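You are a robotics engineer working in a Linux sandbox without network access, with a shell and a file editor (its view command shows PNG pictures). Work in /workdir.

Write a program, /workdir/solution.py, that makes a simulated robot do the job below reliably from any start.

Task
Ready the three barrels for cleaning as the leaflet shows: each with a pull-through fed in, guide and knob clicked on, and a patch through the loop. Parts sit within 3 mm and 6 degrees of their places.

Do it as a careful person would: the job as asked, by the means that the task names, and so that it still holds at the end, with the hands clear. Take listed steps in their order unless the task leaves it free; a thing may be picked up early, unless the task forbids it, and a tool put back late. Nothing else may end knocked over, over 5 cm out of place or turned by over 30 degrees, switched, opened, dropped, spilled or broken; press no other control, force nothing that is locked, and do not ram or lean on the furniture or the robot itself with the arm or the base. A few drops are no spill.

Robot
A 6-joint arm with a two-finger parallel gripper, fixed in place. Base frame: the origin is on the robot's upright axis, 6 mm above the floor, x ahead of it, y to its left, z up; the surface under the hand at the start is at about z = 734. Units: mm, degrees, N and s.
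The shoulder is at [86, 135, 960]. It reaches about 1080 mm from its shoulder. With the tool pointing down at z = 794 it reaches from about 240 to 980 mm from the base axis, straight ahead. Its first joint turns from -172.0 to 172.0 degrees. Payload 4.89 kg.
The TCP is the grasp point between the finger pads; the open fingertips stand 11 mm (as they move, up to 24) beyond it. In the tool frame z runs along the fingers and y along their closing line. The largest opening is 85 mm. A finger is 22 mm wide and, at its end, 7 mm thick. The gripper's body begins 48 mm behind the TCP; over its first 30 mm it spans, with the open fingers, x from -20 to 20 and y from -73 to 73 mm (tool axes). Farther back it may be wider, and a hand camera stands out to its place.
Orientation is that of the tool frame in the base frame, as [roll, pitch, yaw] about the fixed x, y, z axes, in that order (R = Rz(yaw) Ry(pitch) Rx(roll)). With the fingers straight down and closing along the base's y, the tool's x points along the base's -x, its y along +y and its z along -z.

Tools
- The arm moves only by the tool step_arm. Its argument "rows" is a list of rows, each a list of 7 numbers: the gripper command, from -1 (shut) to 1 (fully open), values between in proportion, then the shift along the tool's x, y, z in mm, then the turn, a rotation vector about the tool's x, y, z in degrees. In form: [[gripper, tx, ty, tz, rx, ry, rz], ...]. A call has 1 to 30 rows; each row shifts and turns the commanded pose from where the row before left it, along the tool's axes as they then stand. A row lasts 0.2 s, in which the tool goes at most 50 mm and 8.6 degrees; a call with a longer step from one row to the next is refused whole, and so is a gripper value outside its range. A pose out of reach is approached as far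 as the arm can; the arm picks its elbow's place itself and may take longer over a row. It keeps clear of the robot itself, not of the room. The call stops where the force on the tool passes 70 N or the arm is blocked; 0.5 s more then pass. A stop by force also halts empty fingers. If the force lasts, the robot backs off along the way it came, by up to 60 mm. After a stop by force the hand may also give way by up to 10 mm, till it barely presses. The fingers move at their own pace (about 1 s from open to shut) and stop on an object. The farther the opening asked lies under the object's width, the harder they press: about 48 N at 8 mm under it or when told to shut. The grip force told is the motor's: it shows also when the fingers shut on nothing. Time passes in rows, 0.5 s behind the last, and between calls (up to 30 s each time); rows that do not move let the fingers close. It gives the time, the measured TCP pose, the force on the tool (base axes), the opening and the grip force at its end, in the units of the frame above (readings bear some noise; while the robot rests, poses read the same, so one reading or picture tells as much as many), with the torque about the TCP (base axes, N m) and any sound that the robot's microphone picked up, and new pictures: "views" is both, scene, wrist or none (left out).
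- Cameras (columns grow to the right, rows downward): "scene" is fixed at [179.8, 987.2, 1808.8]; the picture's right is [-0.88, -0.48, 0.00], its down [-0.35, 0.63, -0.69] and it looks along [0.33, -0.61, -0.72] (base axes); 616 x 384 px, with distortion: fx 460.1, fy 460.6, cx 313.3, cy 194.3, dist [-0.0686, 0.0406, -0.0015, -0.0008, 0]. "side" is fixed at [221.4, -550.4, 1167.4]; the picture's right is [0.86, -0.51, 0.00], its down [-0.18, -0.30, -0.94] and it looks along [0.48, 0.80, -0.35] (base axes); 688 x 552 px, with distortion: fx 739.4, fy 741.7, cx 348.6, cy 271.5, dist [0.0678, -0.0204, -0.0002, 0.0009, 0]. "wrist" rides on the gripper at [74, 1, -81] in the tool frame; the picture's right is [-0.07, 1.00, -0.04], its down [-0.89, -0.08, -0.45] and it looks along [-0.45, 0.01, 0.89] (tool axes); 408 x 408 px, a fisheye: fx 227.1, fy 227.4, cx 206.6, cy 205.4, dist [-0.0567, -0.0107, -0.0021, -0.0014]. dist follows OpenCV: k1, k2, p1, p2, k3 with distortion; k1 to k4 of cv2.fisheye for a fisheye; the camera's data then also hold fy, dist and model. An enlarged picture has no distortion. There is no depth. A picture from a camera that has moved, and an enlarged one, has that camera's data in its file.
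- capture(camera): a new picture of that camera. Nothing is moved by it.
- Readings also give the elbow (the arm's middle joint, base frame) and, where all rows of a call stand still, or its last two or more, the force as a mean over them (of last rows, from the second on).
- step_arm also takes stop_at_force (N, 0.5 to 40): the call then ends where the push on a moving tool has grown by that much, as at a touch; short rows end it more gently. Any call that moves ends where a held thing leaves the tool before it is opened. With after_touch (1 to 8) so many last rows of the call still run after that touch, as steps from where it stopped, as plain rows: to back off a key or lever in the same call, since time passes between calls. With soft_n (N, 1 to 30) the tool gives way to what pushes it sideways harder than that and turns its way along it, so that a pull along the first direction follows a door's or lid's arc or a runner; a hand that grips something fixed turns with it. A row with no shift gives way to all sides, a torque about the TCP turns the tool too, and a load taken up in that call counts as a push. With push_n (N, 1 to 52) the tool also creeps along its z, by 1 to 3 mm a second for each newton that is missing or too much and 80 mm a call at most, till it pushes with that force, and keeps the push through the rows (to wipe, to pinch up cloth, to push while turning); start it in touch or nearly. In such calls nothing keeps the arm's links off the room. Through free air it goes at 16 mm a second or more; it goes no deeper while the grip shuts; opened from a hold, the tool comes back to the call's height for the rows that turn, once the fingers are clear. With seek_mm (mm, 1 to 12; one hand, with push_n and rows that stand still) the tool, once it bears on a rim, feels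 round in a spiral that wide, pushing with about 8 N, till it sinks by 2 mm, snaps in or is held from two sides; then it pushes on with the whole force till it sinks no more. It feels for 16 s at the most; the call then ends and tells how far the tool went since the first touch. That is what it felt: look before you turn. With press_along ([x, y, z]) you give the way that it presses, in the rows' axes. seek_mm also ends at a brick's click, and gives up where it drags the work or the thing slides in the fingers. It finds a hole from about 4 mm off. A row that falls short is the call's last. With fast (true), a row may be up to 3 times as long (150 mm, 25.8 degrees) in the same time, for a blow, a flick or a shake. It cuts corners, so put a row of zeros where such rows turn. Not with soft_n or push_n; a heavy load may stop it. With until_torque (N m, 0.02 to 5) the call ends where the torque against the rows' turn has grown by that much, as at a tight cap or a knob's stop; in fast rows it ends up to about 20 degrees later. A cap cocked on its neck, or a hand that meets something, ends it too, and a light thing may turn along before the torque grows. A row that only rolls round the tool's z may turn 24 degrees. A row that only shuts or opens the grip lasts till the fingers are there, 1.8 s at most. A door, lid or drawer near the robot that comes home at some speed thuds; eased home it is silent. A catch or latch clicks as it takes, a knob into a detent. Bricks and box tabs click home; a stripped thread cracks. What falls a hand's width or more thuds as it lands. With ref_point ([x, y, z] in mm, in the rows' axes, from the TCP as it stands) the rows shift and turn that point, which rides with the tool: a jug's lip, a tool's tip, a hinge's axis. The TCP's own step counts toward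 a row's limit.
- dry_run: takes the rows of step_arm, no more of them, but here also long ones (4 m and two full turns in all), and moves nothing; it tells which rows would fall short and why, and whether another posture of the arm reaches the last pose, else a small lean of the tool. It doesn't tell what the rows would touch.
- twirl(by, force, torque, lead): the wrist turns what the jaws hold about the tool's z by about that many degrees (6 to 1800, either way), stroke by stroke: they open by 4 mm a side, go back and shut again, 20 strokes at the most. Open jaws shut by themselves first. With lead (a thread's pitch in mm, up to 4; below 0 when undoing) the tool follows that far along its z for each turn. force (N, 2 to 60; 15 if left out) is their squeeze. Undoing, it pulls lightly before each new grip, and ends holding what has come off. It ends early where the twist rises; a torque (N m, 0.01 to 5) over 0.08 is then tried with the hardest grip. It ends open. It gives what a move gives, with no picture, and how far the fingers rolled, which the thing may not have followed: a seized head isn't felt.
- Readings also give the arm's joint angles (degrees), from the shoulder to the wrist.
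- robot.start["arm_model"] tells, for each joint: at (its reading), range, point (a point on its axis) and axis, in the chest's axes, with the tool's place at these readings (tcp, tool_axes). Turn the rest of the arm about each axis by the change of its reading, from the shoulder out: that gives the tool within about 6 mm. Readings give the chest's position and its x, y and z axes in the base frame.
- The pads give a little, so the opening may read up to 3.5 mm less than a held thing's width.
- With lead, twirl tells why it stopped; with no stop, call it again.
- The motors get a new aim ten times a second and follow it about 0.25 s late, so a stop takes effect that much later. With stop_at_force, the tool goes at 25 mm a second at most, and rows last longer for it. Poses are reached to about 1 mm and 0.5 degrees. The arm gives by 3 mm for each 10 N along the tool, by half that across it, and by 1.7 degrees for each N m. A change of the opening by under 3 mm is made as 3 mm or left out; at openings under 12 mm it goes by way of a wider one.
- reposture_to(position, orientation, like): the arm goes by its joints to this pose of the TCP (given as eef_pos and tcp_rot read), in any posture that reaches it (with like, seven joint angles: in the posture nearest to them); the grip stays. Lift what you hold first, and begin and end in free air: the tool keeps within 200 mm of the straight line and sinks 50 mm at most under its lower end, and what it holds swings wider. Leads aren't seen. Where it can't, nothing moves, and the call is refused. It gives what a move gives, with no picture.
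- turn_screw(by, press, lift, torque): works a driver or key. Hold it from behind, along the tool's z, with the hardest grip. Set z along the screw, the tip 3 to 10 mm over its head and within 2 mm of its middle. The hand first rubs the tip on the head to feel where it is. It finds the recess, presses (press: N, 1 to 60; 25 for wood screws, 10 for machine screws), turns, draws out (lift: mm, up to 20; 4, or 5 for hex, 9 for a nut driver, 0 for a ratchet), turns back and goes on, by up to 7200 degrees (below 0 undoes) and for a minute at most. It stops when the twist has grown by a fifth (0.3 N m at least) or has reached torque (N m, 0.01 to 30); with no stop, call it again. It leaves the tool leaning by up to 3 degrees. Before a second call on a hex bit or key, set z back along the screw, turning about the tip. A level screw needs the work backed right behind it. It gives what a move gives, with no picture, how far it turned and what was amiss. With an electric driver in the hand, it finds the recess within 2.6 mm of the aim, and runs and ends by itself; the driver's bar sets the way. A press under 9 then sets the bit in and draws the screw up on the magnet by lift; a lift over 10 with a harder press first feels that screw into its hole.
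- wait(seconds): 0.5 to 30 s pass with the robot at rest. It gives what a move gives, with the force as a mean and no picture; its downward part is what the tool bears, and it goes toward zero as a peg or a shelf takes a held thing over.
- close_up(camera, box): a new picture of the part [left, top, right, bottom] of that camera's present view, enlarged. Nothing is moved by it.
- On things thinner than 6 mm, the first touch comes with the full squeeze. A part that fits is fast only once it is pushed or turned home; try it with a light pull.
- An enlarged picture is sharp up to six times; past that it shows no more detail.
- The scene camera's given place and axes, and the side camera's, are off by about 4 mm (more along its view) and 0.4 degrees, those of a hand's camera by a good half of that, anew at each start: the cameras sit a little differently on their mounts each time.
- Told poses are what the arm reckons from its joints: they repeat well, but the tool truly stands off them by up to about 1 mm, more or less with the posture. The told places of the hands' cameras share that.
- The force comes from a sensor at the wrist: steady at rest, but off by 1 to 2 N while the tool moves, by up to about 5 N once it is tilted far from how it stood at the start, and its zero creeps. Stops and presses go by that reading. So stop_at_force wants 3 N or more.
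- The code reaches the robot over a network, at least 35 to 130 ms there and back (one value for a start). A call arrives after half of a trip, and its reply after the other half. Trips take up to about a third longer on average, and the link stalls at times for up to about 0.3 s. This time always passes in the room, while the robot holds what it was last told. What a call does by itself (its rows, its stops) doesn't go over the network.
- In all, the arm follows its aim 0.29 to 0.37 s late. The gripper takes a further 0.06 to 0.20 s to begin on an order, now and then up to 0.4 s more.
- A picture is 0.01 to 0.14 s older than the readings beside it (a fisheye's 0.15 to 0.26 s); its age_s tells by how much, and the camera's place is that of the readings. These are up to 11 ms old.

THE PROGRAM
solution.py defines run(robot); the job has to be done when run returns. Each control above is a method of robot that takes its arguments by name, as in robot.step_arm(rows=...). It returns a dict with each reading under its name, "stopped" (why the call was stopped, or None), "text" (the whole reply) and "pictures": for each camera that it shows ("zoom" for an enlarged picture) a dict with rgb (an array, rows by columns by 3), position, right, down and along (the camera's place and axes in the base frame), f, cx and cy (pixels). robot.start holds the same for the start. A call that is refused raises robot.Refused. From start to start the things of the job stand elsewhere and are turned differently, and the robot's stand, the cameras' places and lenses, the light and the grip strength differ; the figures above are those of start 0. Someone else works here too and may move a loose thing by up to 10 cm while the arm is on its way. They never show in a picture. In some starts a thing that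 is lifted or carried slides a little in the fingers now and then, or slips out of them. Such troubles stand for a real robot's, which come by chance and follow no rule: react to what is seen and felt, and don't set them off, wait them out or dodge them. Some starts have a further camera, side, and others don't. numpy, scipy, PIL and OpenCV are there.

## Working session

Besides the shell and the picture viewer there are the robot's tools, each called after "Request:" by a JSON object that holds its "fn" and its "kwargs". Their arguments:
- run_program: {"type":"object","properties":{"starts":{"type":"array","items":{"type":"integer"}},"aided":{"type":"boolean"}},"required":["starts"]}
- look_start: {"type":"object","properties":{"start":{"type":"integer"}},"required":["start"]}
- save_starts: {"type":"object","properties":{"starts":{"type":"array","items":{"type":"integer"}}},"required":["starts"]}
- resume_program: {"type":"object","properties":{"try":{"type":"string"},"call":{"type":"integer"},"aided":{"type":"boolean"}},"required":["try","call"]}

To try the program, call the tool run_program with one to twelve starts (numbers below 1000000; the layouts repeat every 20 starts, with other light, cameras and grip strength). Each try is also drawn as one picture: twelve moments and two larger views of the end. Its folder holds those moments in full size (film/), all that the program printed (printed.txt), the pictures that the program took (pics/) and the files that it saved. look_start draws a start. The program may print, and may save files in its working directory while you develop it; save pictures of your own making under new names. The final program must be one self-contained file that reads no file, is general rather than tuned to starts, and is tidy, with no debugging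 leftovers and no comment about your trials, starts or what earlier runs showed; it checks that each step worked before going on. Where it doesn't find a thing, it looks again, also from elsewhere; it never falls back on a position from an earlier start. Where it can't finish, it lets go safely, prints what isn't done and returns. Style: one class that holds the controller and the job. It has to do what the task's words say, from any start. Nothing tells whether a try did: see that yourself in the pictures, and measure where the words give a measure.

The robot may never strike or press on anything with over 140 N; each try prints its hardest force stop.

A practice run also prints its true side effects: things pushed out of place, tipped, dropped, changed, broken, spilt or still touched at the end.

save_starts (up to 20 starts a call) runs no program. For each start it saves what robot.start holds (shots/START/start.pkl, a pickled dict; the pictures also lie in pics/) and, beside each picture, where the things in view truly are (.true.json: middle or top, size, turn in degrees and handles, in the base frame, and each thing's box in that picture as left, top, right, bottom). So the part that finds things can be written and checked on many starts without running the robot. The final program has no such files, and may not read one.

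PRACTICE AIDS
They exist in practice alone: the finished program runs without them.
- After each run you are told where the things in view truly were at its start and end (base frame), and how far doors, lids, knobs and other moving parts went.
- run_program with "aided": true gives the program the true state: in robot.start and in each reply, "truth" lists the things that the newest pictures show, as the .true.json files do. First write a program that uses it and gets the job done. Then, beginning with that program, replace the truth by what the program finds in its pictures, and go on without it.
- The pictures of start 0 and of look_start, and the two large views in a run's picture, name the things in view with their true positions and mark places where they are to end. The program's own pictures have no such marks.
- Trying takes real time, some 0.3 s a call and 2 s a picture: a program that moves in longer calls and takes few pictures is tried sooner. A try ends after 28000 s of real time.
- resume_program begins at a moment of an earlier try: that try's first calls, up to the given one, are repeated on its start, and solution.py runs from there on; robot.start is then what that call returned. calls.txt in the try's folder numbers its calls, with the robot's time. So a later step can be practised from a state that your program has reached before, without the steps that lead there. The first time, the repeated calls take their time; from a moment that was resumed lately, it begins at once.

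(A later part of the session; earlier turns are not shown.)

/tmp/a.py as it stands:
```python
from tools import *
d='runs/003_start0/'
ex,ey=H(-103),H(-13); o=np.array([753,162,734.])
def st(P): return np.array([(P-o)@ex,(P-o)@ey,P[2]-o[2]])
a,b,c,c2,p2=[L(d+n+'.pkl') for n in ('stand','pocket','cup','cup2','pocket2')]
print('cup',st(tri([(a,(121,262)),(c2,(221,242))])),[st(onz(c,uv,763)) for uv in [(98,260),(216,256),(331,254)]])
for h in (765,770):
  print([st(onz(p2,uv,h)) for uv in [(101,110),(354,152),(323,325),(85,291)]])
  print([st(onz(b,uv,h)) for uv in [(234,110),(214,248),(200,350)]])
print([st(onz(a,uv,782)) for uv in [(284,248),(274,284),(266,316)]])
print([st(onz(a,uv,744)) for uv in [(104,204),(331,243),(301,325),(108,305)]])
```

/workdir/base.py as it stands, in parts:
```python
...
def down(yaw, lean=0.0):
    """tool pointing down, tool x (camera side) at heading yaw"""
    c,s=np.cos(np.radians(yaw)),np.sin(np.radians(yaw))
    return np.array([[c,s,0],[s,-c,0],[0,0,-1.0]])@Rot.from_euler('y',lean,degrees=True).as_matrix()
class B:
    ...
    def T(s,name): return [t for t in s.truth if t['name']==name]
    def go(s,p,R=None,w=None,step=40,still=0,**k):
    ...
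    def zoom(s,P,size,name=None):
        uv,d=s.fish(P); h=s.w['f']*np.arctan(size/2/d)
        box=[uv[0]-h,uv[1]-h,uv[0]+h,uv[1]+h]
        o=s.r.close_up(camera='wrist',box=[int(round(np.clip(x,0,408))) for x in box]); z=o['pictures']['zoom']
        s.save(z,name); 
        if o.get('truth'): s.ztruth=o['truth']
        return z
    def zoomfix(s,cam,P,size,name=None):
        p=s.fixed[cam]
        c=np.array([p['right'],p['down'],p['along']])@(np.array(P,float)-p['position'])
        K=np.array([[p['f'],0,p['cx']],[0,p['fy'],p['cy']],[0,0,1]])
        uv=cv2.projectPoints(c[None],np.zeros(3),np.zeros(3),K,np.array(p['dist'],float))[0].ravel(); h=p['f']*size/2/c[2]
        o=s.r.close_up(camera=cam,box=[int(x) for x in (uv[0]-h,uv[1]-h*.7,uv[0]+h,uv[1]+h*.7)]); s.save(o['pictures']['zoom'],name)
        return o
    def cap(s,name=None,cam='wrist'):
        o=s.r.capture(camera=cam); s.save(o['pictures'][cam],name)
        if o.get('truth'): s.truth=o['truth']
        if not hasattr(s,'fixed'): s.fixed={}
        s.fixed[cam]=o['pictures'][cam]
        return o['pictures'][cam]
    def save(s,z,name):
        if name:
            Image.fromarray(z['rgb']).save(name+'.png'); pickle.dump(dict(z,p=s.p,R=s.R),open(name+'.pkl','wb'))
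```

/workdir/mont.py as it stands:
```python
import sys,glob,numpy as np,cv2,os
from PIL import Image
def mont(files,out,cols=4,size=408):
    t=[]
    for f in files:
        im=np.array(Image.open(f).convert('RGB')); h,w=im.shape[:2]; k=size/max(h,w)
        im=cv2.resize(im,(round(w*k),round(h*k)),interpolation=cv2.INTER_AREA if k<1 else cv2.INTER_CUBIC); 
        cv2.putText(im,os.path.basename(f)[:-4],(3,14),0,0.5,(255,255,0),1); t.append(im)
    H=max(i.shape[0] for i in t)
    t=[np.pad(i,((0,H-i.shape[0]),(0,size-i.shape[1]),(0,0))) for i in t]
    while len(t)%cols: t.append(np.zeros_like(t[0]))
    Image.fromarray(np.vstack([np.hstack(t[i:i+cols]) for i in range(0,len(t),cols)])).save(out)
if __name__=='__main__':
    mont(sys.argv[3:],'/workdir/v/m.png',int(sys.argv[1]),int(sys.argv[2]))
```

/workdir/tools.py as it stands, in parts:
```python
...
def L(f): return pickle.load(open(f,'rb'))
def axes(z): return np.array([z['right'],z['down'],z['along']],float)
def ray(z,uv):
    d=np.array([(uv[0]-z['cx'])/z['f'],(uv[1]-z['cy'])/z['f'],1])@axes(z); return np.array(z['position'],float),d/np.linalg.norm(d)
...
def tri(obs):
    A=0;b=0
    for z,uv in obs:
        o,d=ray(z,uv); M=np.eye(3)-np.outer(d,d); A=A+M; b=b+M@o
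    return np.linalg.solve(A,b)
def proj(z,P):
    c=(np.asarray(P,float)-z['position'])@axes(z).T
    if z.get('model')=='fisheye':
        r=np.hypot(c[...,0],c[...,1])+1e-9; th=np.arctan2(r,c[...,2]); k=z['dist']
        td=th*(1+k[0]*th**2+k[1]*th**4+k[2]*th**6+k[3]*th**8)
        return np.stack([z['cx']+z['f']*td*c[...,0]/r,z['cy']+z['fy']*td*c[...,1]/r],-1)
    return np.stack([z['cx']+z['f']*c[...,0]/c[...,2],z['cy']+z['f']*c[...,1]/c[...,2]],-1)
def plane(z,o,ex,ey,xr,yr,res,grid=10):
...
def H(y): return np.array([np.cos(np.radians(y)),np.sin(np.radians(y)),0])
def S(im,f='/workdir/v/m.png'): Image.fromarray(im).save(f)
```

View /workdir/v/m.png

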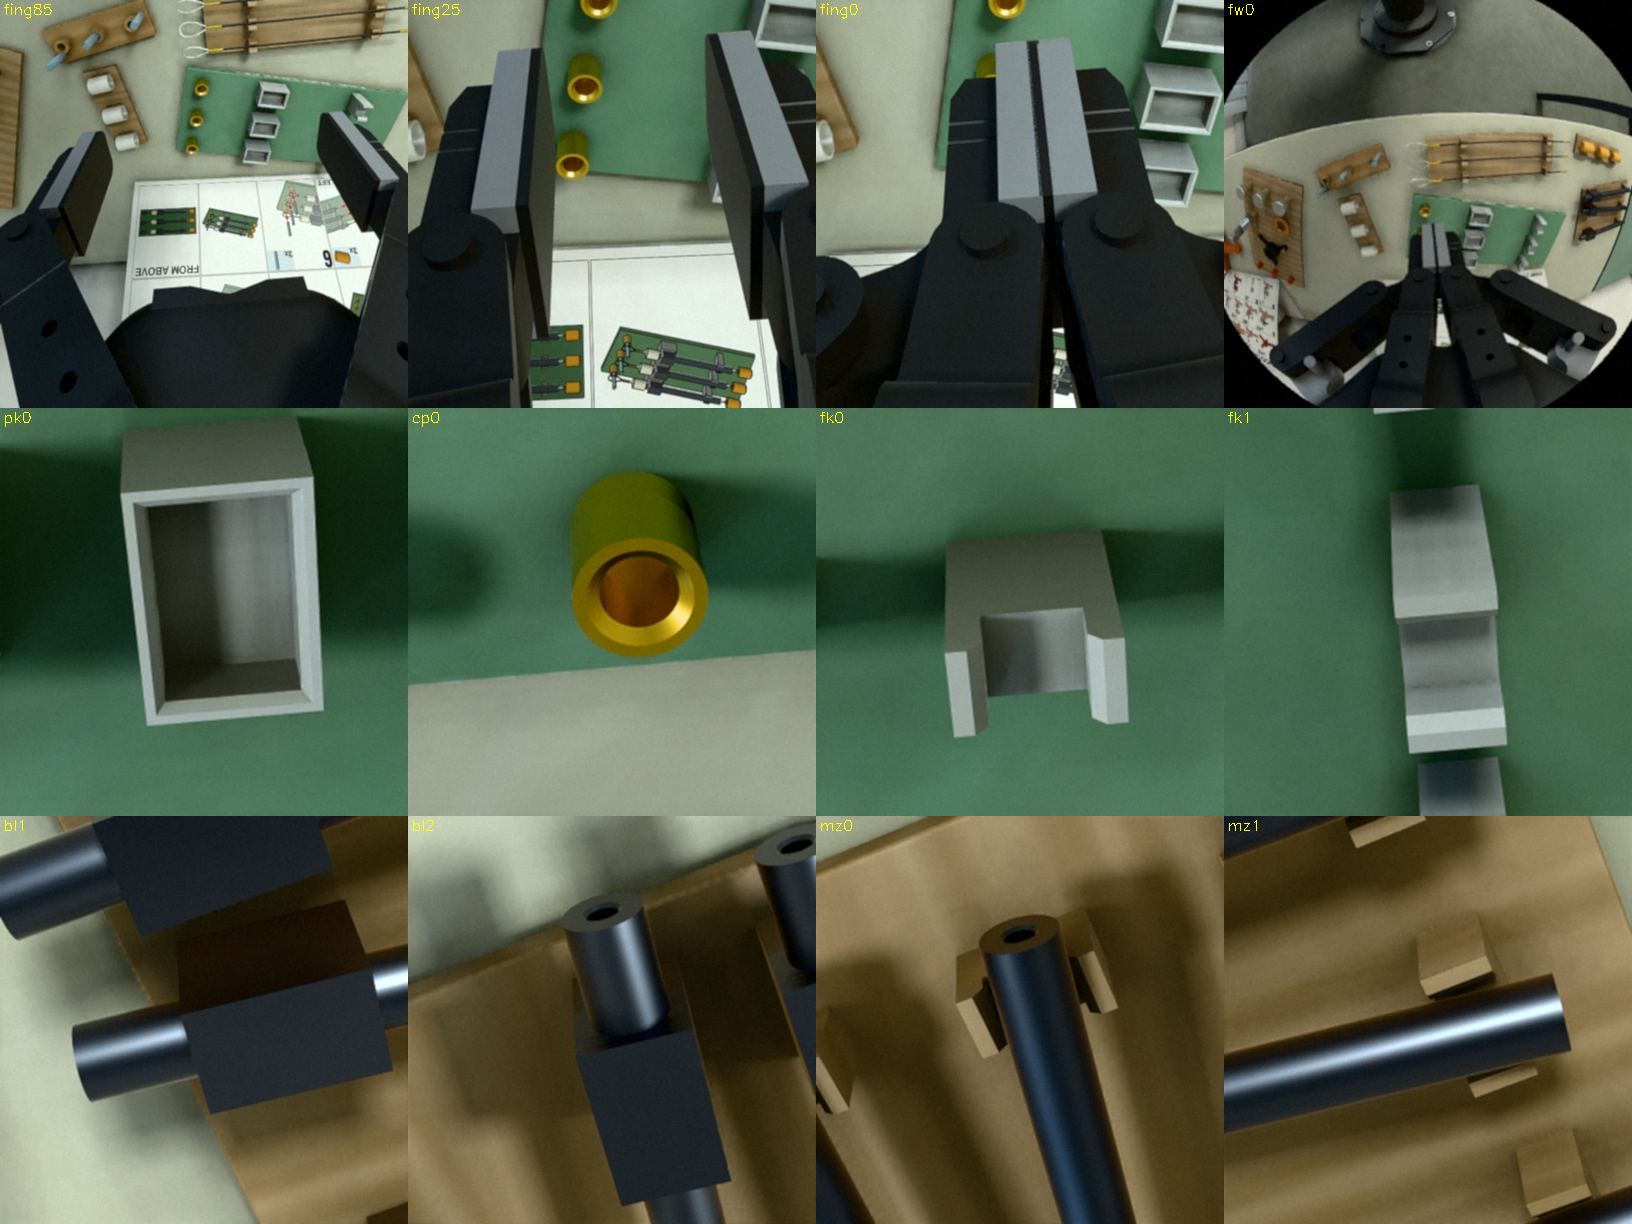

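```bash
cd /workdir/runs/004_start0; python3 ../../mont.py 4 408 pk1.png pk2.png cp1.png cp2.png fk2.png bl0.png mz2.png fks1.png; cd /workdir; cp /tmp/a.py t.py; python3 t.py
```

```text
cup [142.09   0.34  26.67] [array([143.33,  49.77,  29.  ]), array([143.98,  -2.76,  29.  ]), array([143.78, -54.79,  29.  ])]
[array([ 61.28, -12.12,  31.  ]), array([ 21.52, -12.23,  31.  ]), array([21.13, 15.34, 31.  ]), array([60.96, 15.7 , 31.  ])]
[array([ 41.4 , -51.71,  31.  ]), array([41.32,  1.07, 31.  ]), array([40.86, 50.95, 31.  ])]
[array([ 60.97, -12.53,  36.  ]), array([ 22.25, -12.64,  36.  ]), array([21.88, 14.2 , 36.  ]), array([60.66, 14.56, 36.  ])]
[array([ 41.62, -51.09,  36.  ]), array([41.54,  0.31, 36.  ]), array([41.09, 48.88, 36.  ])]
[array([-84.94, -53.54,  48.  ]), array([-85.29,  -3.62,  48.  ]), array([-87.08,  48.19,  48.  ])]
[array([165.51, -67.55,  10.  ]), array([-169.06,  -71.35,   10.  ]), array([-171.53,   71.29,   10.  ]), array([174.74,  81.98,  10.  ])]
```

View /workdir/v/m.png

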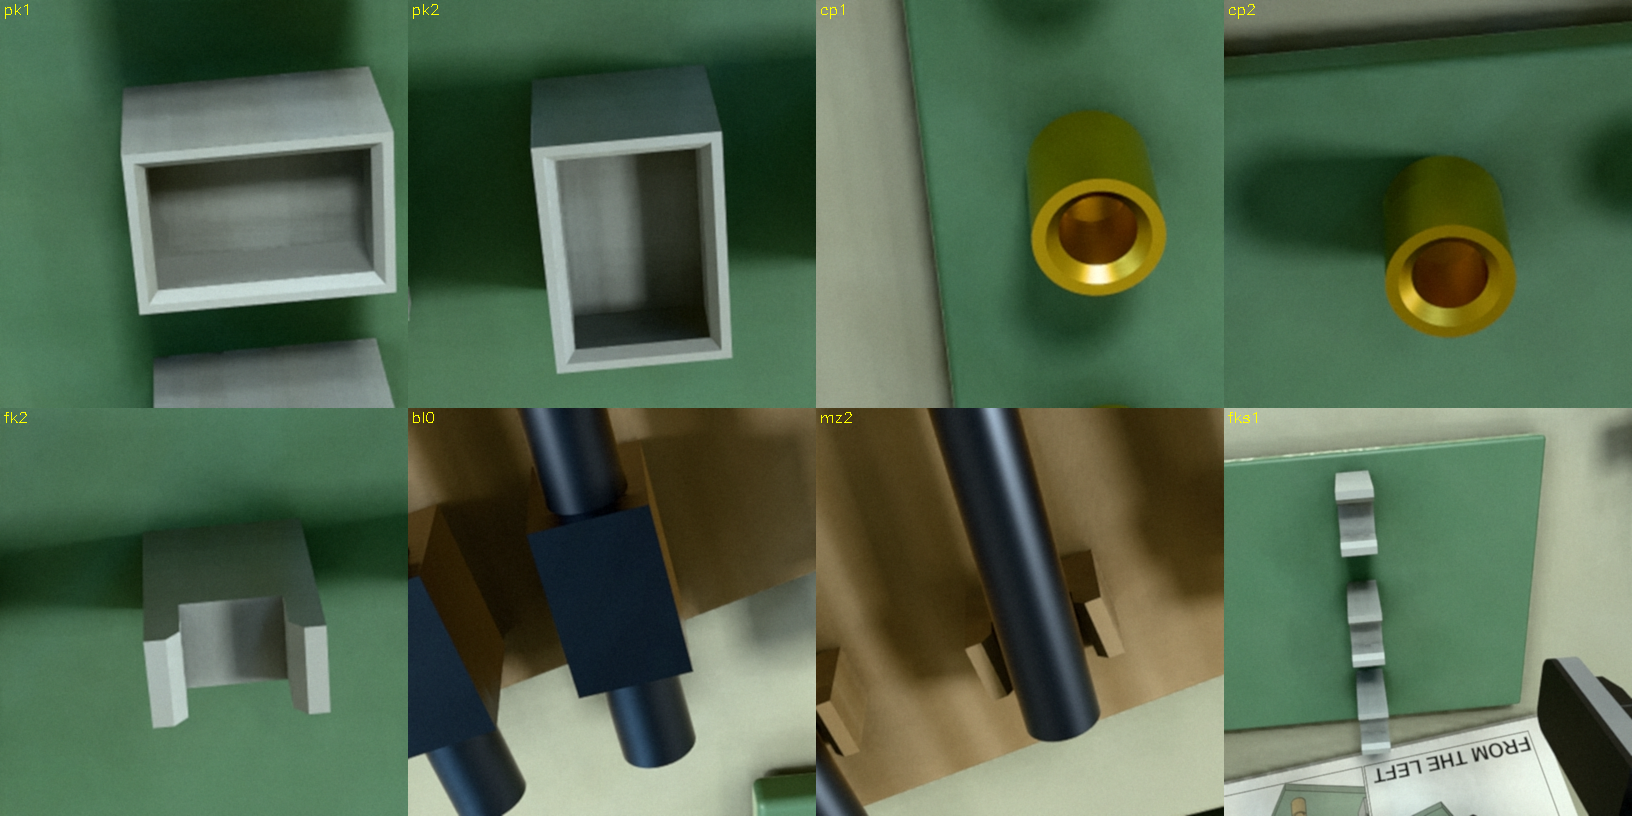

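```bash
cd /workdir; cat > t.py <<'EOF'
from tools import *
from scipy.optimize import least_squares
from scipy.spatial.transform import Rotation as Rot
d='runs/004_start0/'
obs={
'pk--':dict(pk0=(121,85),pk1=(393,130),pk2=(324,358)),'pk-+':dict(pk0=(313,69),pk1=(396,292),pk2=(149,373)),
'pk++':dict(pk0=(323,302),pk1=(139,315),pk2=(123,149)),'pk+-':dict(pk0=(147,317),pk1=(121,155),pk2=(313,131)),
'pkb--':dict(pk0=(123,25),pk1=(369,66)),'pkb+-':dict(pk1=(124,88),pk2=(298,65)),
'cup':dict(cp0=(232,190),cp1=(283,237),cp2=(227,281)),
'fk--':dict(fk0=(129,245),fk1=(273,201),fk2=(330,305)),'fk-+':dict(fk0=(308,230),fk1=(283,336),fk2=(152,319)),
'fk++':dict(fk0=(313,314),fk1=(185,345),fk2=(144,233)),'fk+-':dict(fk0=(138,329),fk1=(170,209),fk2=(326,218)),
'fn+-':dict(fk0=(171,288),fk2=(283,188)),'fn++':dict(fk0=(271,280),fk2=(179,197)),
'bl--':dict(bl0=(120,127),bl1=(369,155),bl2=(323,365)),'bl-+':dict(bl0=(240,97),bl1=(392,255),bl2=(214,390)),
'bl++':dict(bl0=(285,263),bl1=(210,297),bl2=(168,242)),'bl+-':dict(bl0=(171,289),bl1=(180,197),bl2=(283,213)),
'blstub':dict(bl2=(195,97),bl1=(84,249)),'blmz':dict(mz0=(203,119),mz1=(338,197))}
V={n:L(d+n+'.pkl') for o in obs.values() for n in o}
def cor(z,x):
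    z=dict(z); R=z['R']; z['position']=z['position']+R@x[:3]; A=axes(z)@Rot.from_rotvec(R@x[3:6],degrees=True).as_matrix().T
    z['right'],z['down'],z['along']=A; return z
def res(x,pr=False):
    r=[];Z={n:cor(z,x) for n,z in V.items()};out={}
    for k,o in obs.items():
        P=tri([(Z[n],uv) for n,uv in o.items()]); out[k]=P
        for n,uv in o.items(): r+=list((proj(Z[n],P)-uv)/1.5)
    if pr: return out,np.array(r)*1.5
    return np.r_[r,x[:3]/2.5,x[3:]/0.25]
s=least_squares(res,np.zeros(6)); print(s.x,np.sqrt(np.diag(np.linalg.inv(s.jac.T@s.jac)))); out,r=res(s.x,1); print(r.std(),res(np.zeros(6),1)[1].std())
for k,P in out.items():
    y,o=(-92,[710,472,734]) if k[:2]=='bl' else (-103,[753,162,734])
    print(k,np.array([(P-o)@H(y),(P-o)@H(y+90),P[2]-734]))
for n,uvs in (('fing0',[(180,43),(254,38),(183,200),(281,191)]),('fing25',[(90,52),(64,210),(343,31),(400,183)])):
  z=cor(L(d+n+'.pkl'),s.x)
  for uv in uvs:
    o,dd=ray(z,uv); o=z['R'].T@(o-z['p']); dd=z['R'].T@dd; print(n,o+dd*(11-o[0])/dd[0])
np.save('x0.npy',s.x)
d3='runs/003_start0/'
ims=[plane(cor(L(d3+'loop.pkl'),s.x),[585,161,757],H(-89),H(1),(90,160),(-45,45),0.15,5),plane(cor(L(d3+'tip.pkl'),s.x),[585,161,757],H(-89),H(1),(-160,-90),(-45,45),0.15,5),
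 np.vstack([plane(cor(L(d3+'guideT.pkl'),s.x),[707,-97,753],H(-81),H(9),(-22.5,22.5),(-22.5,22.5),0.15,5),plane(cor(L(d3+'knobT.pkl'),s.x),[570,423,754],H(80),H(170),(-22.5,22.5),(-22.5,22.5),0.15,5)]),
 np.vstack([plane(cor(L(d3+'guideA.pkl'),s.x),[707,-97,753]+14*H(-81),H(9),[0,0,1],(-15,15),(-15,15),0.15,5),plane(cor(L(d3+'guideB.pkl'),s.x),[707,-97,753]-14*H(-81),H(9),[0,0,1],(-15,15),(-15,15),0.15,5),plane(cor(L(d3+'knobA.pkl'),s.x),[570,423,754]+16*H(80),H(170),[0,0,1],(-15,15),(-15,15),0.15,5)])]
S(np.hstack(ims))
EOF
python3 t.py
```

```text
[ 1.41 -1.86 -0.39  0.41 -0.26  0.04] [2.44 0.67 2.49 0.18 0.21 0.25]
2.1833961266761017 11.493422579316091
pk-- [ 25.69 -13.44  37.34]
pk-+ [25.43 13.33 37.57]
pk++ [63.93 13.69 37.79]
pk+- [ 64.28 -12.99  37.47]
pkb-- [ 25.93 -13.53  14.44]
pkb+- [ 64.24 -13.11  14.29]
cup [145.25   0.8   34.31]
fk-- [-90.67 -12.76  51.22]
fk-+ [-90.94  11.27  49.76]
fk++ [-77.17  11.36  49.87]
fk+- [-76.96 -12.7   51.2 ]
fn+- [-77.18  -8.43  40.06]
fn++ [-77.3    6.31  40.12]
bl-- [45.82 -9.69 39.44]
bl-+ [45.88  9.68 39.38]
bl++ [77.09  9.35 39.46]
bl+- [ 76.93 -10.16  39.1 ]
blstub [96.62 -0.63 30.2 ]
blmz [-97.2    1.58  29.52]
fing0 [11.   -4.7  19.04]
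fing0 [11.    6.36 18.9 ]
fing0 [ 11.    -4.38 -14.26]
fing0 [ 11.     6.62 -13.98]
fing25 [ 11.   -18.11  18.39]
fing25 [ 11.   -17.68 -14.45]
fing25 [11.   19.68 19.01]
fing25 [ 11.    19.94 -14.11]
```

View /workdir/v/m.png

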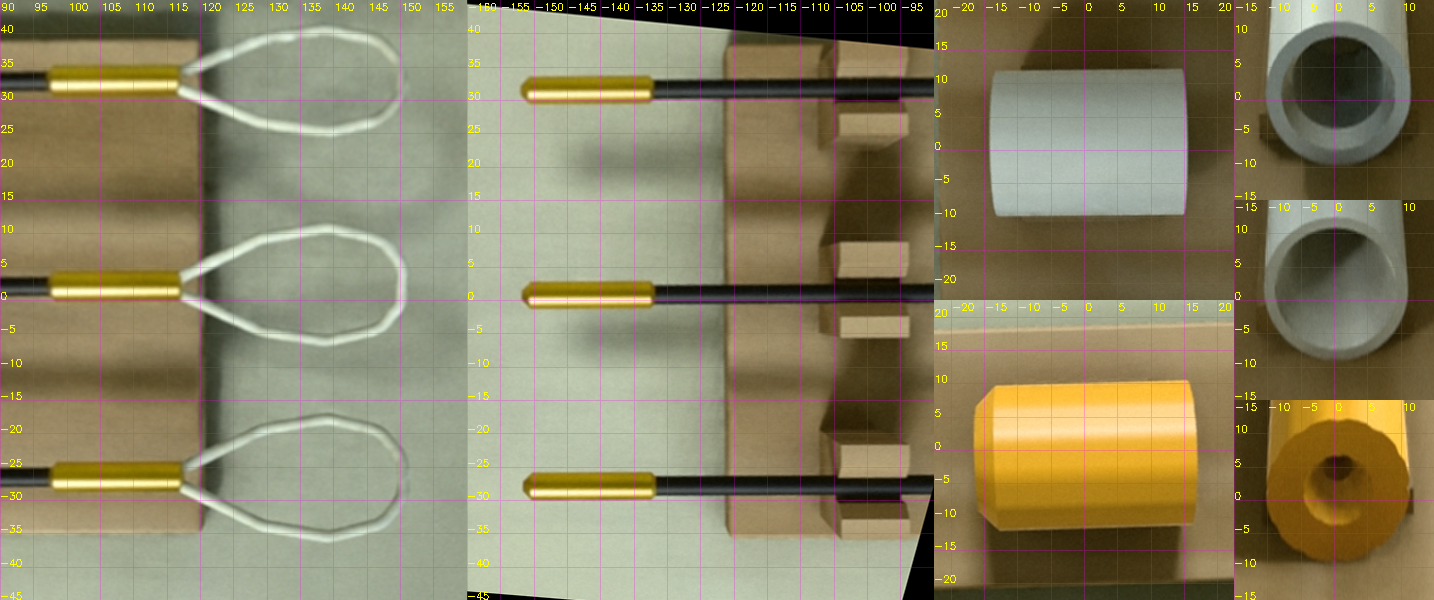

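```bash
cd /workdir; cat > e.py <<'EOF'
def H(y): return down(y)[:,0]
Z=np.array([0,0,1.])
def run(robot):
    b=B(robot); b.cap(cam='side')
    o=np.array([753,162,734.]); sy=-102.65
    def W(x,y,z): return o+x*H(sy)+y*H(sy+90)+[0,0,z]
    def tr(n): b.cap(cam='scene'); print([(t['centre'],t['yaw'],t['tilt'],t['foot_top_z']) for t in b.T(n)])
    b.go([650,340,790],w=20); b.go([650,340,745],step=2,stop_at_force=4); b.go([650,340,850])
    by=-92.65; P=np.array([710.4,472,762.3])+25*H(by)
    b.go(P+Z*80,down(by),w=26,still=3); b.go(P+Z*18,step=15); b.go(b.cp,w=0,still=4); b.go(P+Z*90,step=15,still=3); b.cap('hb')
    G=W(44.9-61.4+25,0,44.8+18)
    b.go(G+Z*30,down(sy)); b.go(G+Z*14,still=2); b.zoom(W(45,0,40),70,'b1'); b.zoomfix('side',W(45,0,40),120,'b1s')
    b.go(G-Z*3,step=2,stop_at_force=6); b.zoom(W(45,0,40),70,'b2');b.go(b.cp,w=30,still=4); b.go(G+Z*80); tr('pistol barrel')
    # guide
    P=np.array([707,-97,753.]); gy=-81
    b.go(P+Z*100,down(gy),w=36); b.go(P+Z*19-2*H(gy),step=15); b.go(b.cp,w=0,still=4); b.go(P+Z*110,still=3); b.zoom(b.p-19*Z,60,'hg')
    b.go(P+Z*110,down(180)); b.go(W(105,0,130),down(sy+180)); b.go(W(105,0,44.8+19),still=2);  b.zoom(W(88,0,45),70,'g1'); b.zoomfix('side',W(88,0,45),120,'g1s')
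    for x in range(98,78,-1):
        r=b.go(W(x,0,44.8+19),still=2)
        if np.linalg.norm(r['force'])>30: break
    b.zoom(W(88,0,45),70,'g2'); b.go(b.p,w=36,still=4); b.go(b.cp+Z*80); tr('bore guide'); tr('cleaning stand'); b.zoomfix('side',W(88,0,45),120,'g3s')
    # pull-through
    py=-88.8; P=np.array([585.5,161,757])+107*H(py)
    b.go(P+Z*100,down(py+180),w=16); b.go(P+Z*18,step=15); b.go(b.cp,w=0,still=4); b.go(P+Z*100,step=15,still=3); b.cap('hp'); b.zoomfix('side',P+Z*80-100*H(py),350,'hps'); tr('pull-through')
EOF
cat base.py e.py > solution.py
```

```text
(no output)
```

Request:
{"fn": "run_program", "kwargs": {"starts": [0], "aided": true}}

```text
start 0: the program ran to its end; ended at 83 s after 61 calls; force stops 0; side effects: pt cable1 is still touched; picture: runs/005_start0/film.png
truly, at the start (base frame, mm): cleaning stand middle [753.0, 162.0, 758.0], turned -103.0 degrees; pistol barrel middle [667.0, 471.0, 757.0], turned -86.0 degrees; pull-through middle [557.0, 161.0, 757.0], turned 1.0 degrees; rolled patch middle [569.0, -37.0, 768.0], turned -85.0 degrees; pistol barrel middle [710.0, 472.0, 757.0], turned -92.0 degrees; pull-through middle [585.0, 161.0, 757.0], turned -179.0 degrees; rolled patch middle [588.0, -95.0, 768.0], turned 24.0 degrees; pistol barrel middle [772.0, 492.0, 757.0], turned -84.0 degrees; pull-through middle [616.0, 162.0, 757.0], turned 1.0 degrees; rolled patch middle [611.0, -145.0, 768.0], turned 24.0 degrees; bore guide middle [657.0, -105.0, 753.0], turned -81.0 degrees; pull knob middle [578.0, 479.0, 754.0], turned 144.0 degrees; bore guide middle [707.0, -97.0, 753.0], turned -81.0 degrees; pull knob middle [570.0, 423.0, 754.0], turned 170.0 degrees; bore guide middle [757.0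, -89.0, 753.0], turned -81.0 degrees; pull knob middle [561.0, 366.0, 754.0], turned 170.0 degrees
truly, at the end (base frame, mm): cleaning stand middle [753.0, 162.0, 758.0], turned -103.0 degrees; pistol barrel middle [667.0, 471.0, 757.0], turned -87.0 degrees; pull-through middle [557.0, 161.0, 757.0], turned 1.0 degrees; rolled patch middle [569.0, -37.0, 768.0], turned -85.0 degrees; pistol barrel middle [757.0, 179.0, 774.0], turned -103.0 degrees; pull-through middle [585.0, 160.0, 840.0], turned -179.0 degrees; rolled patch middle [588.0, -95.0, 768.0], turned 24.0 degrees; pistol barrel middle [772.0, 492.0, 757.0], turned -84.0 degrees; pull-through middle [616.0, 162.0, 757.0], turned 1.0 degrees; rolled patch middle [611.0, -145.0, 768.0], turned 24.0 degrees; bore guide middle [656.0, -106.0, 753.0], turned -152.0 degrees; pull knob middle [578.0, 479.0, 754.0], turned 144.0 degrees; bore guide middle [735.0, 81.0, 779.0], turned -39.0 degrees; pull knob middle [570.0, 423.0, 754.0], turned 170.0 degrees; bore guide middle [757.0, -89.0, 753.0], turned -134.0 degrees; pull knob middle [561.0, 366.0, 754.0], turned 170.0 degrees
[0.06, -0.03, -0.02] w 21.6 48.0 t 62.2 ['mean force: [-0.23, -0.14, 0.03]']
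go [734.39  79.06 797.8 ] err [-0.09 -0.46  0.3 ] [-0.02 -0.1  -0.05] F [-0.2, -0.6, -0.2] M [0.02, -0.01, -0.02] w 21.6 48.0 t 63.4 ['mean force: [-0.3, -0.65, -0.03]']
go [734.6   80.04 797.8 ] err [-0.   -0.34  0.6 ] [-0.12 -0.08 -0.05] F [-0.3, -1.3, 0.3] M [-0.03, -0.02, -0.02] w 21.6 47.7 t 64.7 ['mean force: [-0.29, -1.11, 0.3]', 'heard: snap']
go [734.82  81.01 797.8 ] err [-0.12 -1.31  0.6 ] [-0.2   0.04 -0.05] F [-1.2, -4.2, 0.2] M [-0.04, 0.0, -0.02] w 21.6 47.2 t 65.9 ['mean force: [-0.98, -3.33, 0.27]']
go [735.04  81.99 797.8 ] err [-0.34 -2.29  0.6 ] [-0.2   0.04 -0.05] F [-1.0, -4.0, 0.4] M [-0.06, 0.01, -0.02] w 21.6 47.4 t 67.2 ['mean force: [-1.17, -4.02, 0.3]']
go [735.26  82.97 797.8 ] err [-0.56 -3.27  0.6 ] [-0.29  0.07 -0.05] F [-2.6, -7.4, 0.5] M [-0.1, -0.01, 0.01] w 21.6 47.7 t 68.4 ['mean force: [-2.6, -7.44, 0.46]']
go [735.48  83.94 797.8 ] err [-0.78 -4.14  0.6 ] [-0.31 -0.03 -0.05] F [-1.5, -9.5, 0.3] M [-0.1, 0.0, 0.02] w 21.6 48.0 t 69.7 ['mean force: [-1.58, -9.65, 0.15]']
go [735.7   84.92 797.8 ] err [-1.   -5.12  0.7 ] [-0.39  0.09 -0.15] F [-2.8, -13.1, 0.3] M [-0.11, 0.01, 0.04] w 21.6 48.1 t 70.9 ['mean force: [-2.93, -12.9, 0.35]']
go [734.7  79.8 798.5] err [0. 0. 0.] [-0.39  0.09 -0.15] F [-0.5, 0.4, 0.3] M [-0.04, -0.08, -0.01] w 35.6 0.0 t 72.7 ['mean force: [-0.35, 0.4, 0.05]']
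go [734.7  79.8 878.5] err [0.  0.  0.2] [-0.02 -0.1  -0.15] F [-0.2, 0.2, -0.1] M [-0.02, -0.02, -0.02] w 35.6 0.1 t 73.7 []
[([656.0, -106.0, 753.0], -152.0, 90, [742.0, 763.0]), ([735.0, 81.0, 779.0], -39.0, 90, [768.0, 790.0]), ([757.0, -89.0, 753.0], -134.0, 90, [742.0, 763.0])]
[([753.0, 162.0, 758.0], -103.0, 0, [734.0, 782.0])]
go [587.74  54.02 857.  ] err [ 0.26 -0.42  0.1 ] [-0.1 -0.1  0. ] F [-0.2, 0.2, 0.2] M [-0.01, -0.02, 0.0] w 15.6 0.0 t 75.7 []
go [587.74  54.02 775.  ] err [ 0.06  0.08 -0.4 ] [-0.1 -0.1  0. ] F [-0.2, 0.2, 0.5] M [-0.02, -0.03, 0.0] w 15.6 0.1 t 77.5 []
go [587.74  54.02 775.  ] err [ 0.06  0.08 -0.4 ] [-0.1 -0.1  0. ] F [-0.4, 0.1, 0.4] M [-0.02, -0.06, -0.01] w 4.4 43.8 t 79.8 ['mean force: [-0.3, 0.16, 0.46]']
go [587.74  54.02 857.  ] err [-0.24  0.28  0.1 ] [-0.1 -0.1  0. ] F [-0.5, 0.2, 0.1] M [-0.02, -0.06, -0.02] w 4.4 43.6 t 82.2 ['mean force: [-0.58, 0.27, -0.1]']
[([557.0, 161.0, 757.0], 1.0, 90, [751.0, 763.0]), ([585.0, 160.0, 840.0], -179.0, 90, [833.0, 847.0]), ([616.0, 162.0, 757.0], 1.0, 90, [751.0, 763.0])]
```

```bash
cd /workdir/runs/005_start0; cut -c1-260 printed.txt | head -42; python3 ../../mont.py 4 408 hb.png b1.png b1s.png b2.png hg.png g1.png g1s.png g2.png g3s.png hp.png hps.png; tail -3 calls.txt
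```

```text
go [650. 340. 790.] err [-0.4  0.  -0.3] [-0.1  0.1  0. ] F [-0.2, -0.3, 0.5] M [0.07, -0.06, 0.0] w 20.4 0.1 t 2.9 []
go [650. 340. 745.] err [ 0.7 -0.1 13.1] [0. 0. 0.] F [-0.5, 0.2, 0.9] M [-0.01, -0.06, 0.0] w 20.4 0.1 t 7.0 ["stopped in row 18: the force on the tool changed by as much as was asked; the commanded pose now lies on the row's line, as far along as the tool go
go [650. 340. 850.] err [-0.5 -0.5 -0.3] [-0.1 -0.  -0. ] F [0.0, 0.1, -0.2] M [0.0, 0.01, 0.0] w 20.4 0.0 t 8.3 []
go [709.24 447.03 842.3 ] err [-0.74 -0.73  0.2 ] [-0.2   0.01 -0.05] F [-0.6, 0.1, 0.3] M [-0.01, -0.1, 0.0] w 26.4 0.0 t 11.7 ['mean force: [-0.4, 0.15, 0.3]']
go [709.24 447.03 780.3 ] err [-0.14 -0.63 -0.4 ] [-0.2   0.01 -0.15] F [0.2, 0.1, 0.5] M [0.0, 0.03, -0.02] w 26.4 0.1 t 13.4 []
go [709.24 447.03 780.3 ] err [-0.14 -0.73 -0.3 ] [-0.2   0.01 -0.05] F [-0.1, 0.5, 0.4] M [-0.01, -0.01, -0.01] w 12.8 47.3 t 15.4 ['mean force: [0.0, 0.02, 0.57]']
go [709.24 447.03 852.3 ] err [-0.44 -0.73 -0.2 ] [-0.2   0.01 -0.15] F [-0.2, -0.2, -3.0] M [0.05, -0.02, 0.0] w 12.8 47.8 t 17.7 ['mean force: [-0.33, 0.04, -2.7]']
go [751.14 153.71 826.8 ] err [ 0.06  0.79 -0.3 ] [ 0.12  0.08 -0.05] F [-0.6, 0.2, -2.6] M [0.0, -0.07, -0.01] w 12.8 48.1 t 20.9 []
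go [751.14 153.71 810.8 ] err [-0.04 -0.51 -0.2 ] [ 0.12  0.08 -0.05] F [-0.7, -0.2, -2.7] M [0.04, -0.09, -0.02] w 12.8 47.8 t 23.0 ['mean force: [-0.2, 0.07, -2.3]']
go [751.14 153.71 793.8 ] err [ 0.06 -0.41  3.2 ] [ 0.12  0.08 -0.05] F [-0.1, 0.4, -2.0] M [-0.04, -0.02, 0.0] w 12.8 48.1 t 25.7 ["stopped in row 9: the force on the tool changed by as much as was asked; the commanded pose now lies on the row's line, as far 
go [751.2 153.3 797. ] err [ 0.  -0.1  0. ] [0. 0. 0.] F [-0.1, 0.1, 0.7] M [-0.01, -0.02, -0.01] w 30.4 0.0 t 28.3 ['mean force: [-0.13, 0.35, 0.2]']
go [751.14 153.71 876.8 ] err [-0.64  0.69  0.2 ] [-0.  -0.  -0.1] F [-0.1, 0.0, -0.5] M [0.04, -0.02, -0.01] w 30.4 0.0 t 29.4 []
[([667.0, 471.0, 757.0], -87.0, 90, [741.0, 772.0]), ([757.0, 179.0, 774.0], -103.0, 90, [758.0, 789.0]), ([772.0, 492.0, 757.0], -84.0, 90, [741.0, 772.0])]
go [707. -97. 853.] err [-0.2 -0.2  0.8] [-0.08 -0.11  0.1 ] F [0.0, 0.5, 0.2] M [-0.04, 0.0, -0.01] w 36.4 0.1 t 31.6 []
go [706.69 -95.02 772.  ] err [ 0.01 -0.48  0.3 ] [-0.08 -0.11  0.  ] F [-0.3, 0.0, 0.4] M [0.02, -0.03, 0.0] w 36.4 0.1 t 33.4 []
go [706.69 -95.02 772.  ] err [-0.09 -0.38  0.3 ] [-0.08 -0.11  0.  ] F [-0.5, 0.2, 0.8] M [-0.01, -0.05, -0.01] w 21.6 47.9 t 35.7 ['mean force: [-0.52, 0.04, 0.62]']
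go [707. -97. 863.] err [-0.6  0.   0.4] [-0.08 -0.11  0.  ] F [-0.4, 0.2, 0.0] M [-0.01, -0.07, -0.03] w 21.6 48.5 t 37.5 ['mean force: [-0.6, 0.31, 0.44]']
go [707. -97. 863.] err [-0.6 -0.1  0.2] [-0.2  0.1  0. ] F [-0.1, 0.0, -0.4] M [0.02, 0.0, -0.01] w 21.6 48.0 t 40.9 []
go [730.01  59.55 864.  ] err [ 0.09 -0.25  0.1 ] [-0.09 -0.39 -0.15] F [-0.1, -0.1, 0.0] M [0.02, -0.03, -0.02] w 21.6 47.9 t 44.2 []
go [730.01  59.55 797.8 ] err [-0.01 -0.55  0.1 ] [-0.02 -0.1  -0.05] F [-0.6, 0.5, 0.3] M [-0.06, -0.09, 0.0] w 21.6 47.4 t 45.6 ['mean force: [-0.12, 0.37, 0.11]']
go [731.54  66.38 797.8 ] err [-0.34 -0.58  0.2 ] [-0.02 -0.1  -0.05] F [-0.7, 0.1, 0.0] M [-0.02, -0.11, -0.02] w 21.6 48.4 t 47.2 ['mean force: [-0.42, 0.13, 0.07]']
go [731.76  67.35 797.8 ] err [-0.16 -0.25  0.3 ] [-0.02 -0.1  -0.05] F [-0.5, 0.0, -0.1] M [0.01, -0.09, 0.0] w 21.6 47.8 t 48.5 ['mean force: [-0.45, -0.15, -0.17]']
go [731.98  68.33 797.8 ] err [0.12 0.17 0.4 ] [-0.02 -0.1  -0.05] F [-0.2, -0.5, 0.0] M [0.08, -0.04, -0.02] w 21.6 47.8 t 49.7 ['mean force: [-0.33, -0.34, -0.04]']
go [732.2   69.31 797.8 ] err [-0.1  -0.91  0.4 ] [-0.02 -0.1  -0.05] F [-0.4, -0.4, -0.2] M [0.05, -0.07, -0.01] w 21.6 48.1 t 51.0 ['mean force: [-0.31, -0.37, 0.0]']
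go [732.41  70.28 797.8 ] err [ 0.29 -0.48  0.3 ] [-0.02 -0.1  -0.05] F [-0.4, -0.1, -0.4] M [0.01, -0.07, -0.01] w 21.6 48.3 t 52.2 ['mean force: [-0.48, -0.05, -0.31]']
go [732.63  71.26 797.8 ] err [0.27 0.04 0.1 ] [-0.02 -0.1  -0.05] F [-0.6, -0.2, 0.2] M [0.03, -0.09, -0.01] w 21.6 47.7 t 53.4 ['mean force: [-0.53, -0.15, 0.03]']
go [732.85  72.23 797.8 ] err [ 0.15 -0.93  0.1 ] [-0.02 -0.1  -0.05] F [-0.8, 0.0, 0.0] M [0.02, -0.13, -0.01] w 21.6 47.8 t 54.7 ['mean force: [-0.65, -0.12, 0.12]']
go [733.07  73.21 797.8 ] err [ 0.13 -0.61  0.1 ] [-0.02 -0.1  -0.05] F [-0.8, 0.2, 0.1] M [0.01, -0.09, 0.0] w 21.6 47.9 t 55.9 ['mean force: [-0.77, 0.32, 0.06]']
go [733.29  74.18 797.8 ] err [ 0.41 -0.28  0.3 ] [-0.02 -0.1  -0.05] F [0.0, 0.0, 0.1] M [0.03, -0.01, -0.01] w 21.6 48.2 t 57.2 ['mean force: [-0.19, -0.09, -0.09]']
go [733.51  75.16 797.8 ] err [-0.11 -0.36  0.4 ] [-0.02 -0.1  -0.05] F [0.5, 0.1, -0.4] M [0.01, -0.01, -0.01] w 21.6 48.0 t 58.4 ['mean force: [0.07, -0.09, -0.15]']
go [733.73  76.14 797.8 ] err [ 0.47 -0.84  0.3 ] [-0.02 -0.1  -0.05] F [-0.9, 0.1, 0.1] M [0.02, -0.07, -0.01] w 21.6 48.1 t 59.7 ['mean force: [-0.78, 0.19, 0.13]']
go [733.95  77.11 797.8 ] err [-0.25 -0.81  0.3 ] [-0.02 -0.1  -0.05] F [-0.1, -0.2, 0.3] M [0.05, -0.1, -0.02] w 21.6 47.9 t 60.9 ['mean force: [-0.12, -0.17, 0.24]']
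go [734.17  78.09 797.8 ] err [-0.07 -0.69  0.3 ] [-0.02 -0.1  -0.05] F [-0.1, -0.3, -0.2] M [0.06, -0.03, -0.02] w 21.6 48.0 t 62.2 ['mean force: [-0.23, -0.14, 0.03]']
go [734.39  79.06 797.8 ] err [-0.09 -0.46  0.3 ] [-0.02 -0.1  -0.05] F [-0.2, -0.6, -0.2] M [0.02, -0.01, -0.02] w 21.6 48.0 t 63.4 ['mean force: [-0.3, -0.65, -0.03]']
go [734.6   80.04 797.8 ] err [-0.   -0.34  0.6 ] [-0.12 -0.08 -0.05] F [-0.3, -1.3, 0.3] M [-0.03, -0.02, -0.02] w 21.6 47.7 t 64.7 ['mean force: [-0.29, -1.11, 0.3]', 'heard: snap']
go [734.82  81.01 797.8 ] err [-0.12 -1.31  0.6 ] [-0.2   0.04 -0.05] F [-1.2, -4.2, 0.2] M [-0.04, 0.0, -0.02] w 21.6 47.2 t 65.9 ['mean force: [-0.98, -3.33, 0.27]']
go [735.04  81.99 797.8 ] err [-0.34 -2.29  0.6 ] [-0.2   0.04 -0.05] F [-1.0, -4.0, 0.4] M [-0.06, 0.01, -0.02] w 21.6 47.4 t 67.2 ['mean force: [-1.17, -4.02, 0.3]']
go [735.26  82.97 797.8 ] err [-0.56 -3.27  0.6 ] [-0.29  0.07 -0.05] F [-2.6, -7.4, 0.5] M [-0.1, -0.01, 0.01] w 21.6 47.7 t 68.4 ['mean force: [-2.6, -7.44, 0.46]']
go [735.48  83.94 797.8 ] err [-0.78 -4.14  0.6 ] [-0.31 -0.03 -0.05] F [-1.5, -9.5, 0.3] M [-0.1, 0.0, 0.02] w 21.6 48.0 t 69.7 ['mean force: [-1.58, -9.65, 0.15]']
go [735.7   84.92 797.8 ] err [-1.   -5.12  0.7 ] [-0.39  0.09 -0.15] F [-2.8, -13.1, 0.3] M [-0.11, 0.01, 0.04] w 21.6 48.1 t 70.9 ['mean force: [-2.93, -12.9, 0.35]']
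go [734.7  79.8 798.5] err [0. 0. 0.] [-0.39  0.09 -0.15] F [-0.5, 0.4, 0.3] M [-0.04, -0.08, -0.01] w 35.6 0.0 t 72.7 ['mean force: [-0.35, 0.4, 0.05]']
go [734.7  79.8 878.5] err [0.  0.  0.2] [-0.02 -0.1  -0.15] F [-0.2, 0.2, -0.1] M [-0.02, -0.02, -0.02] w 35.6 0.1 t 73.7 []
59 82.3 s capture
60 82.4 s close_up
61 82.6 s capture
```

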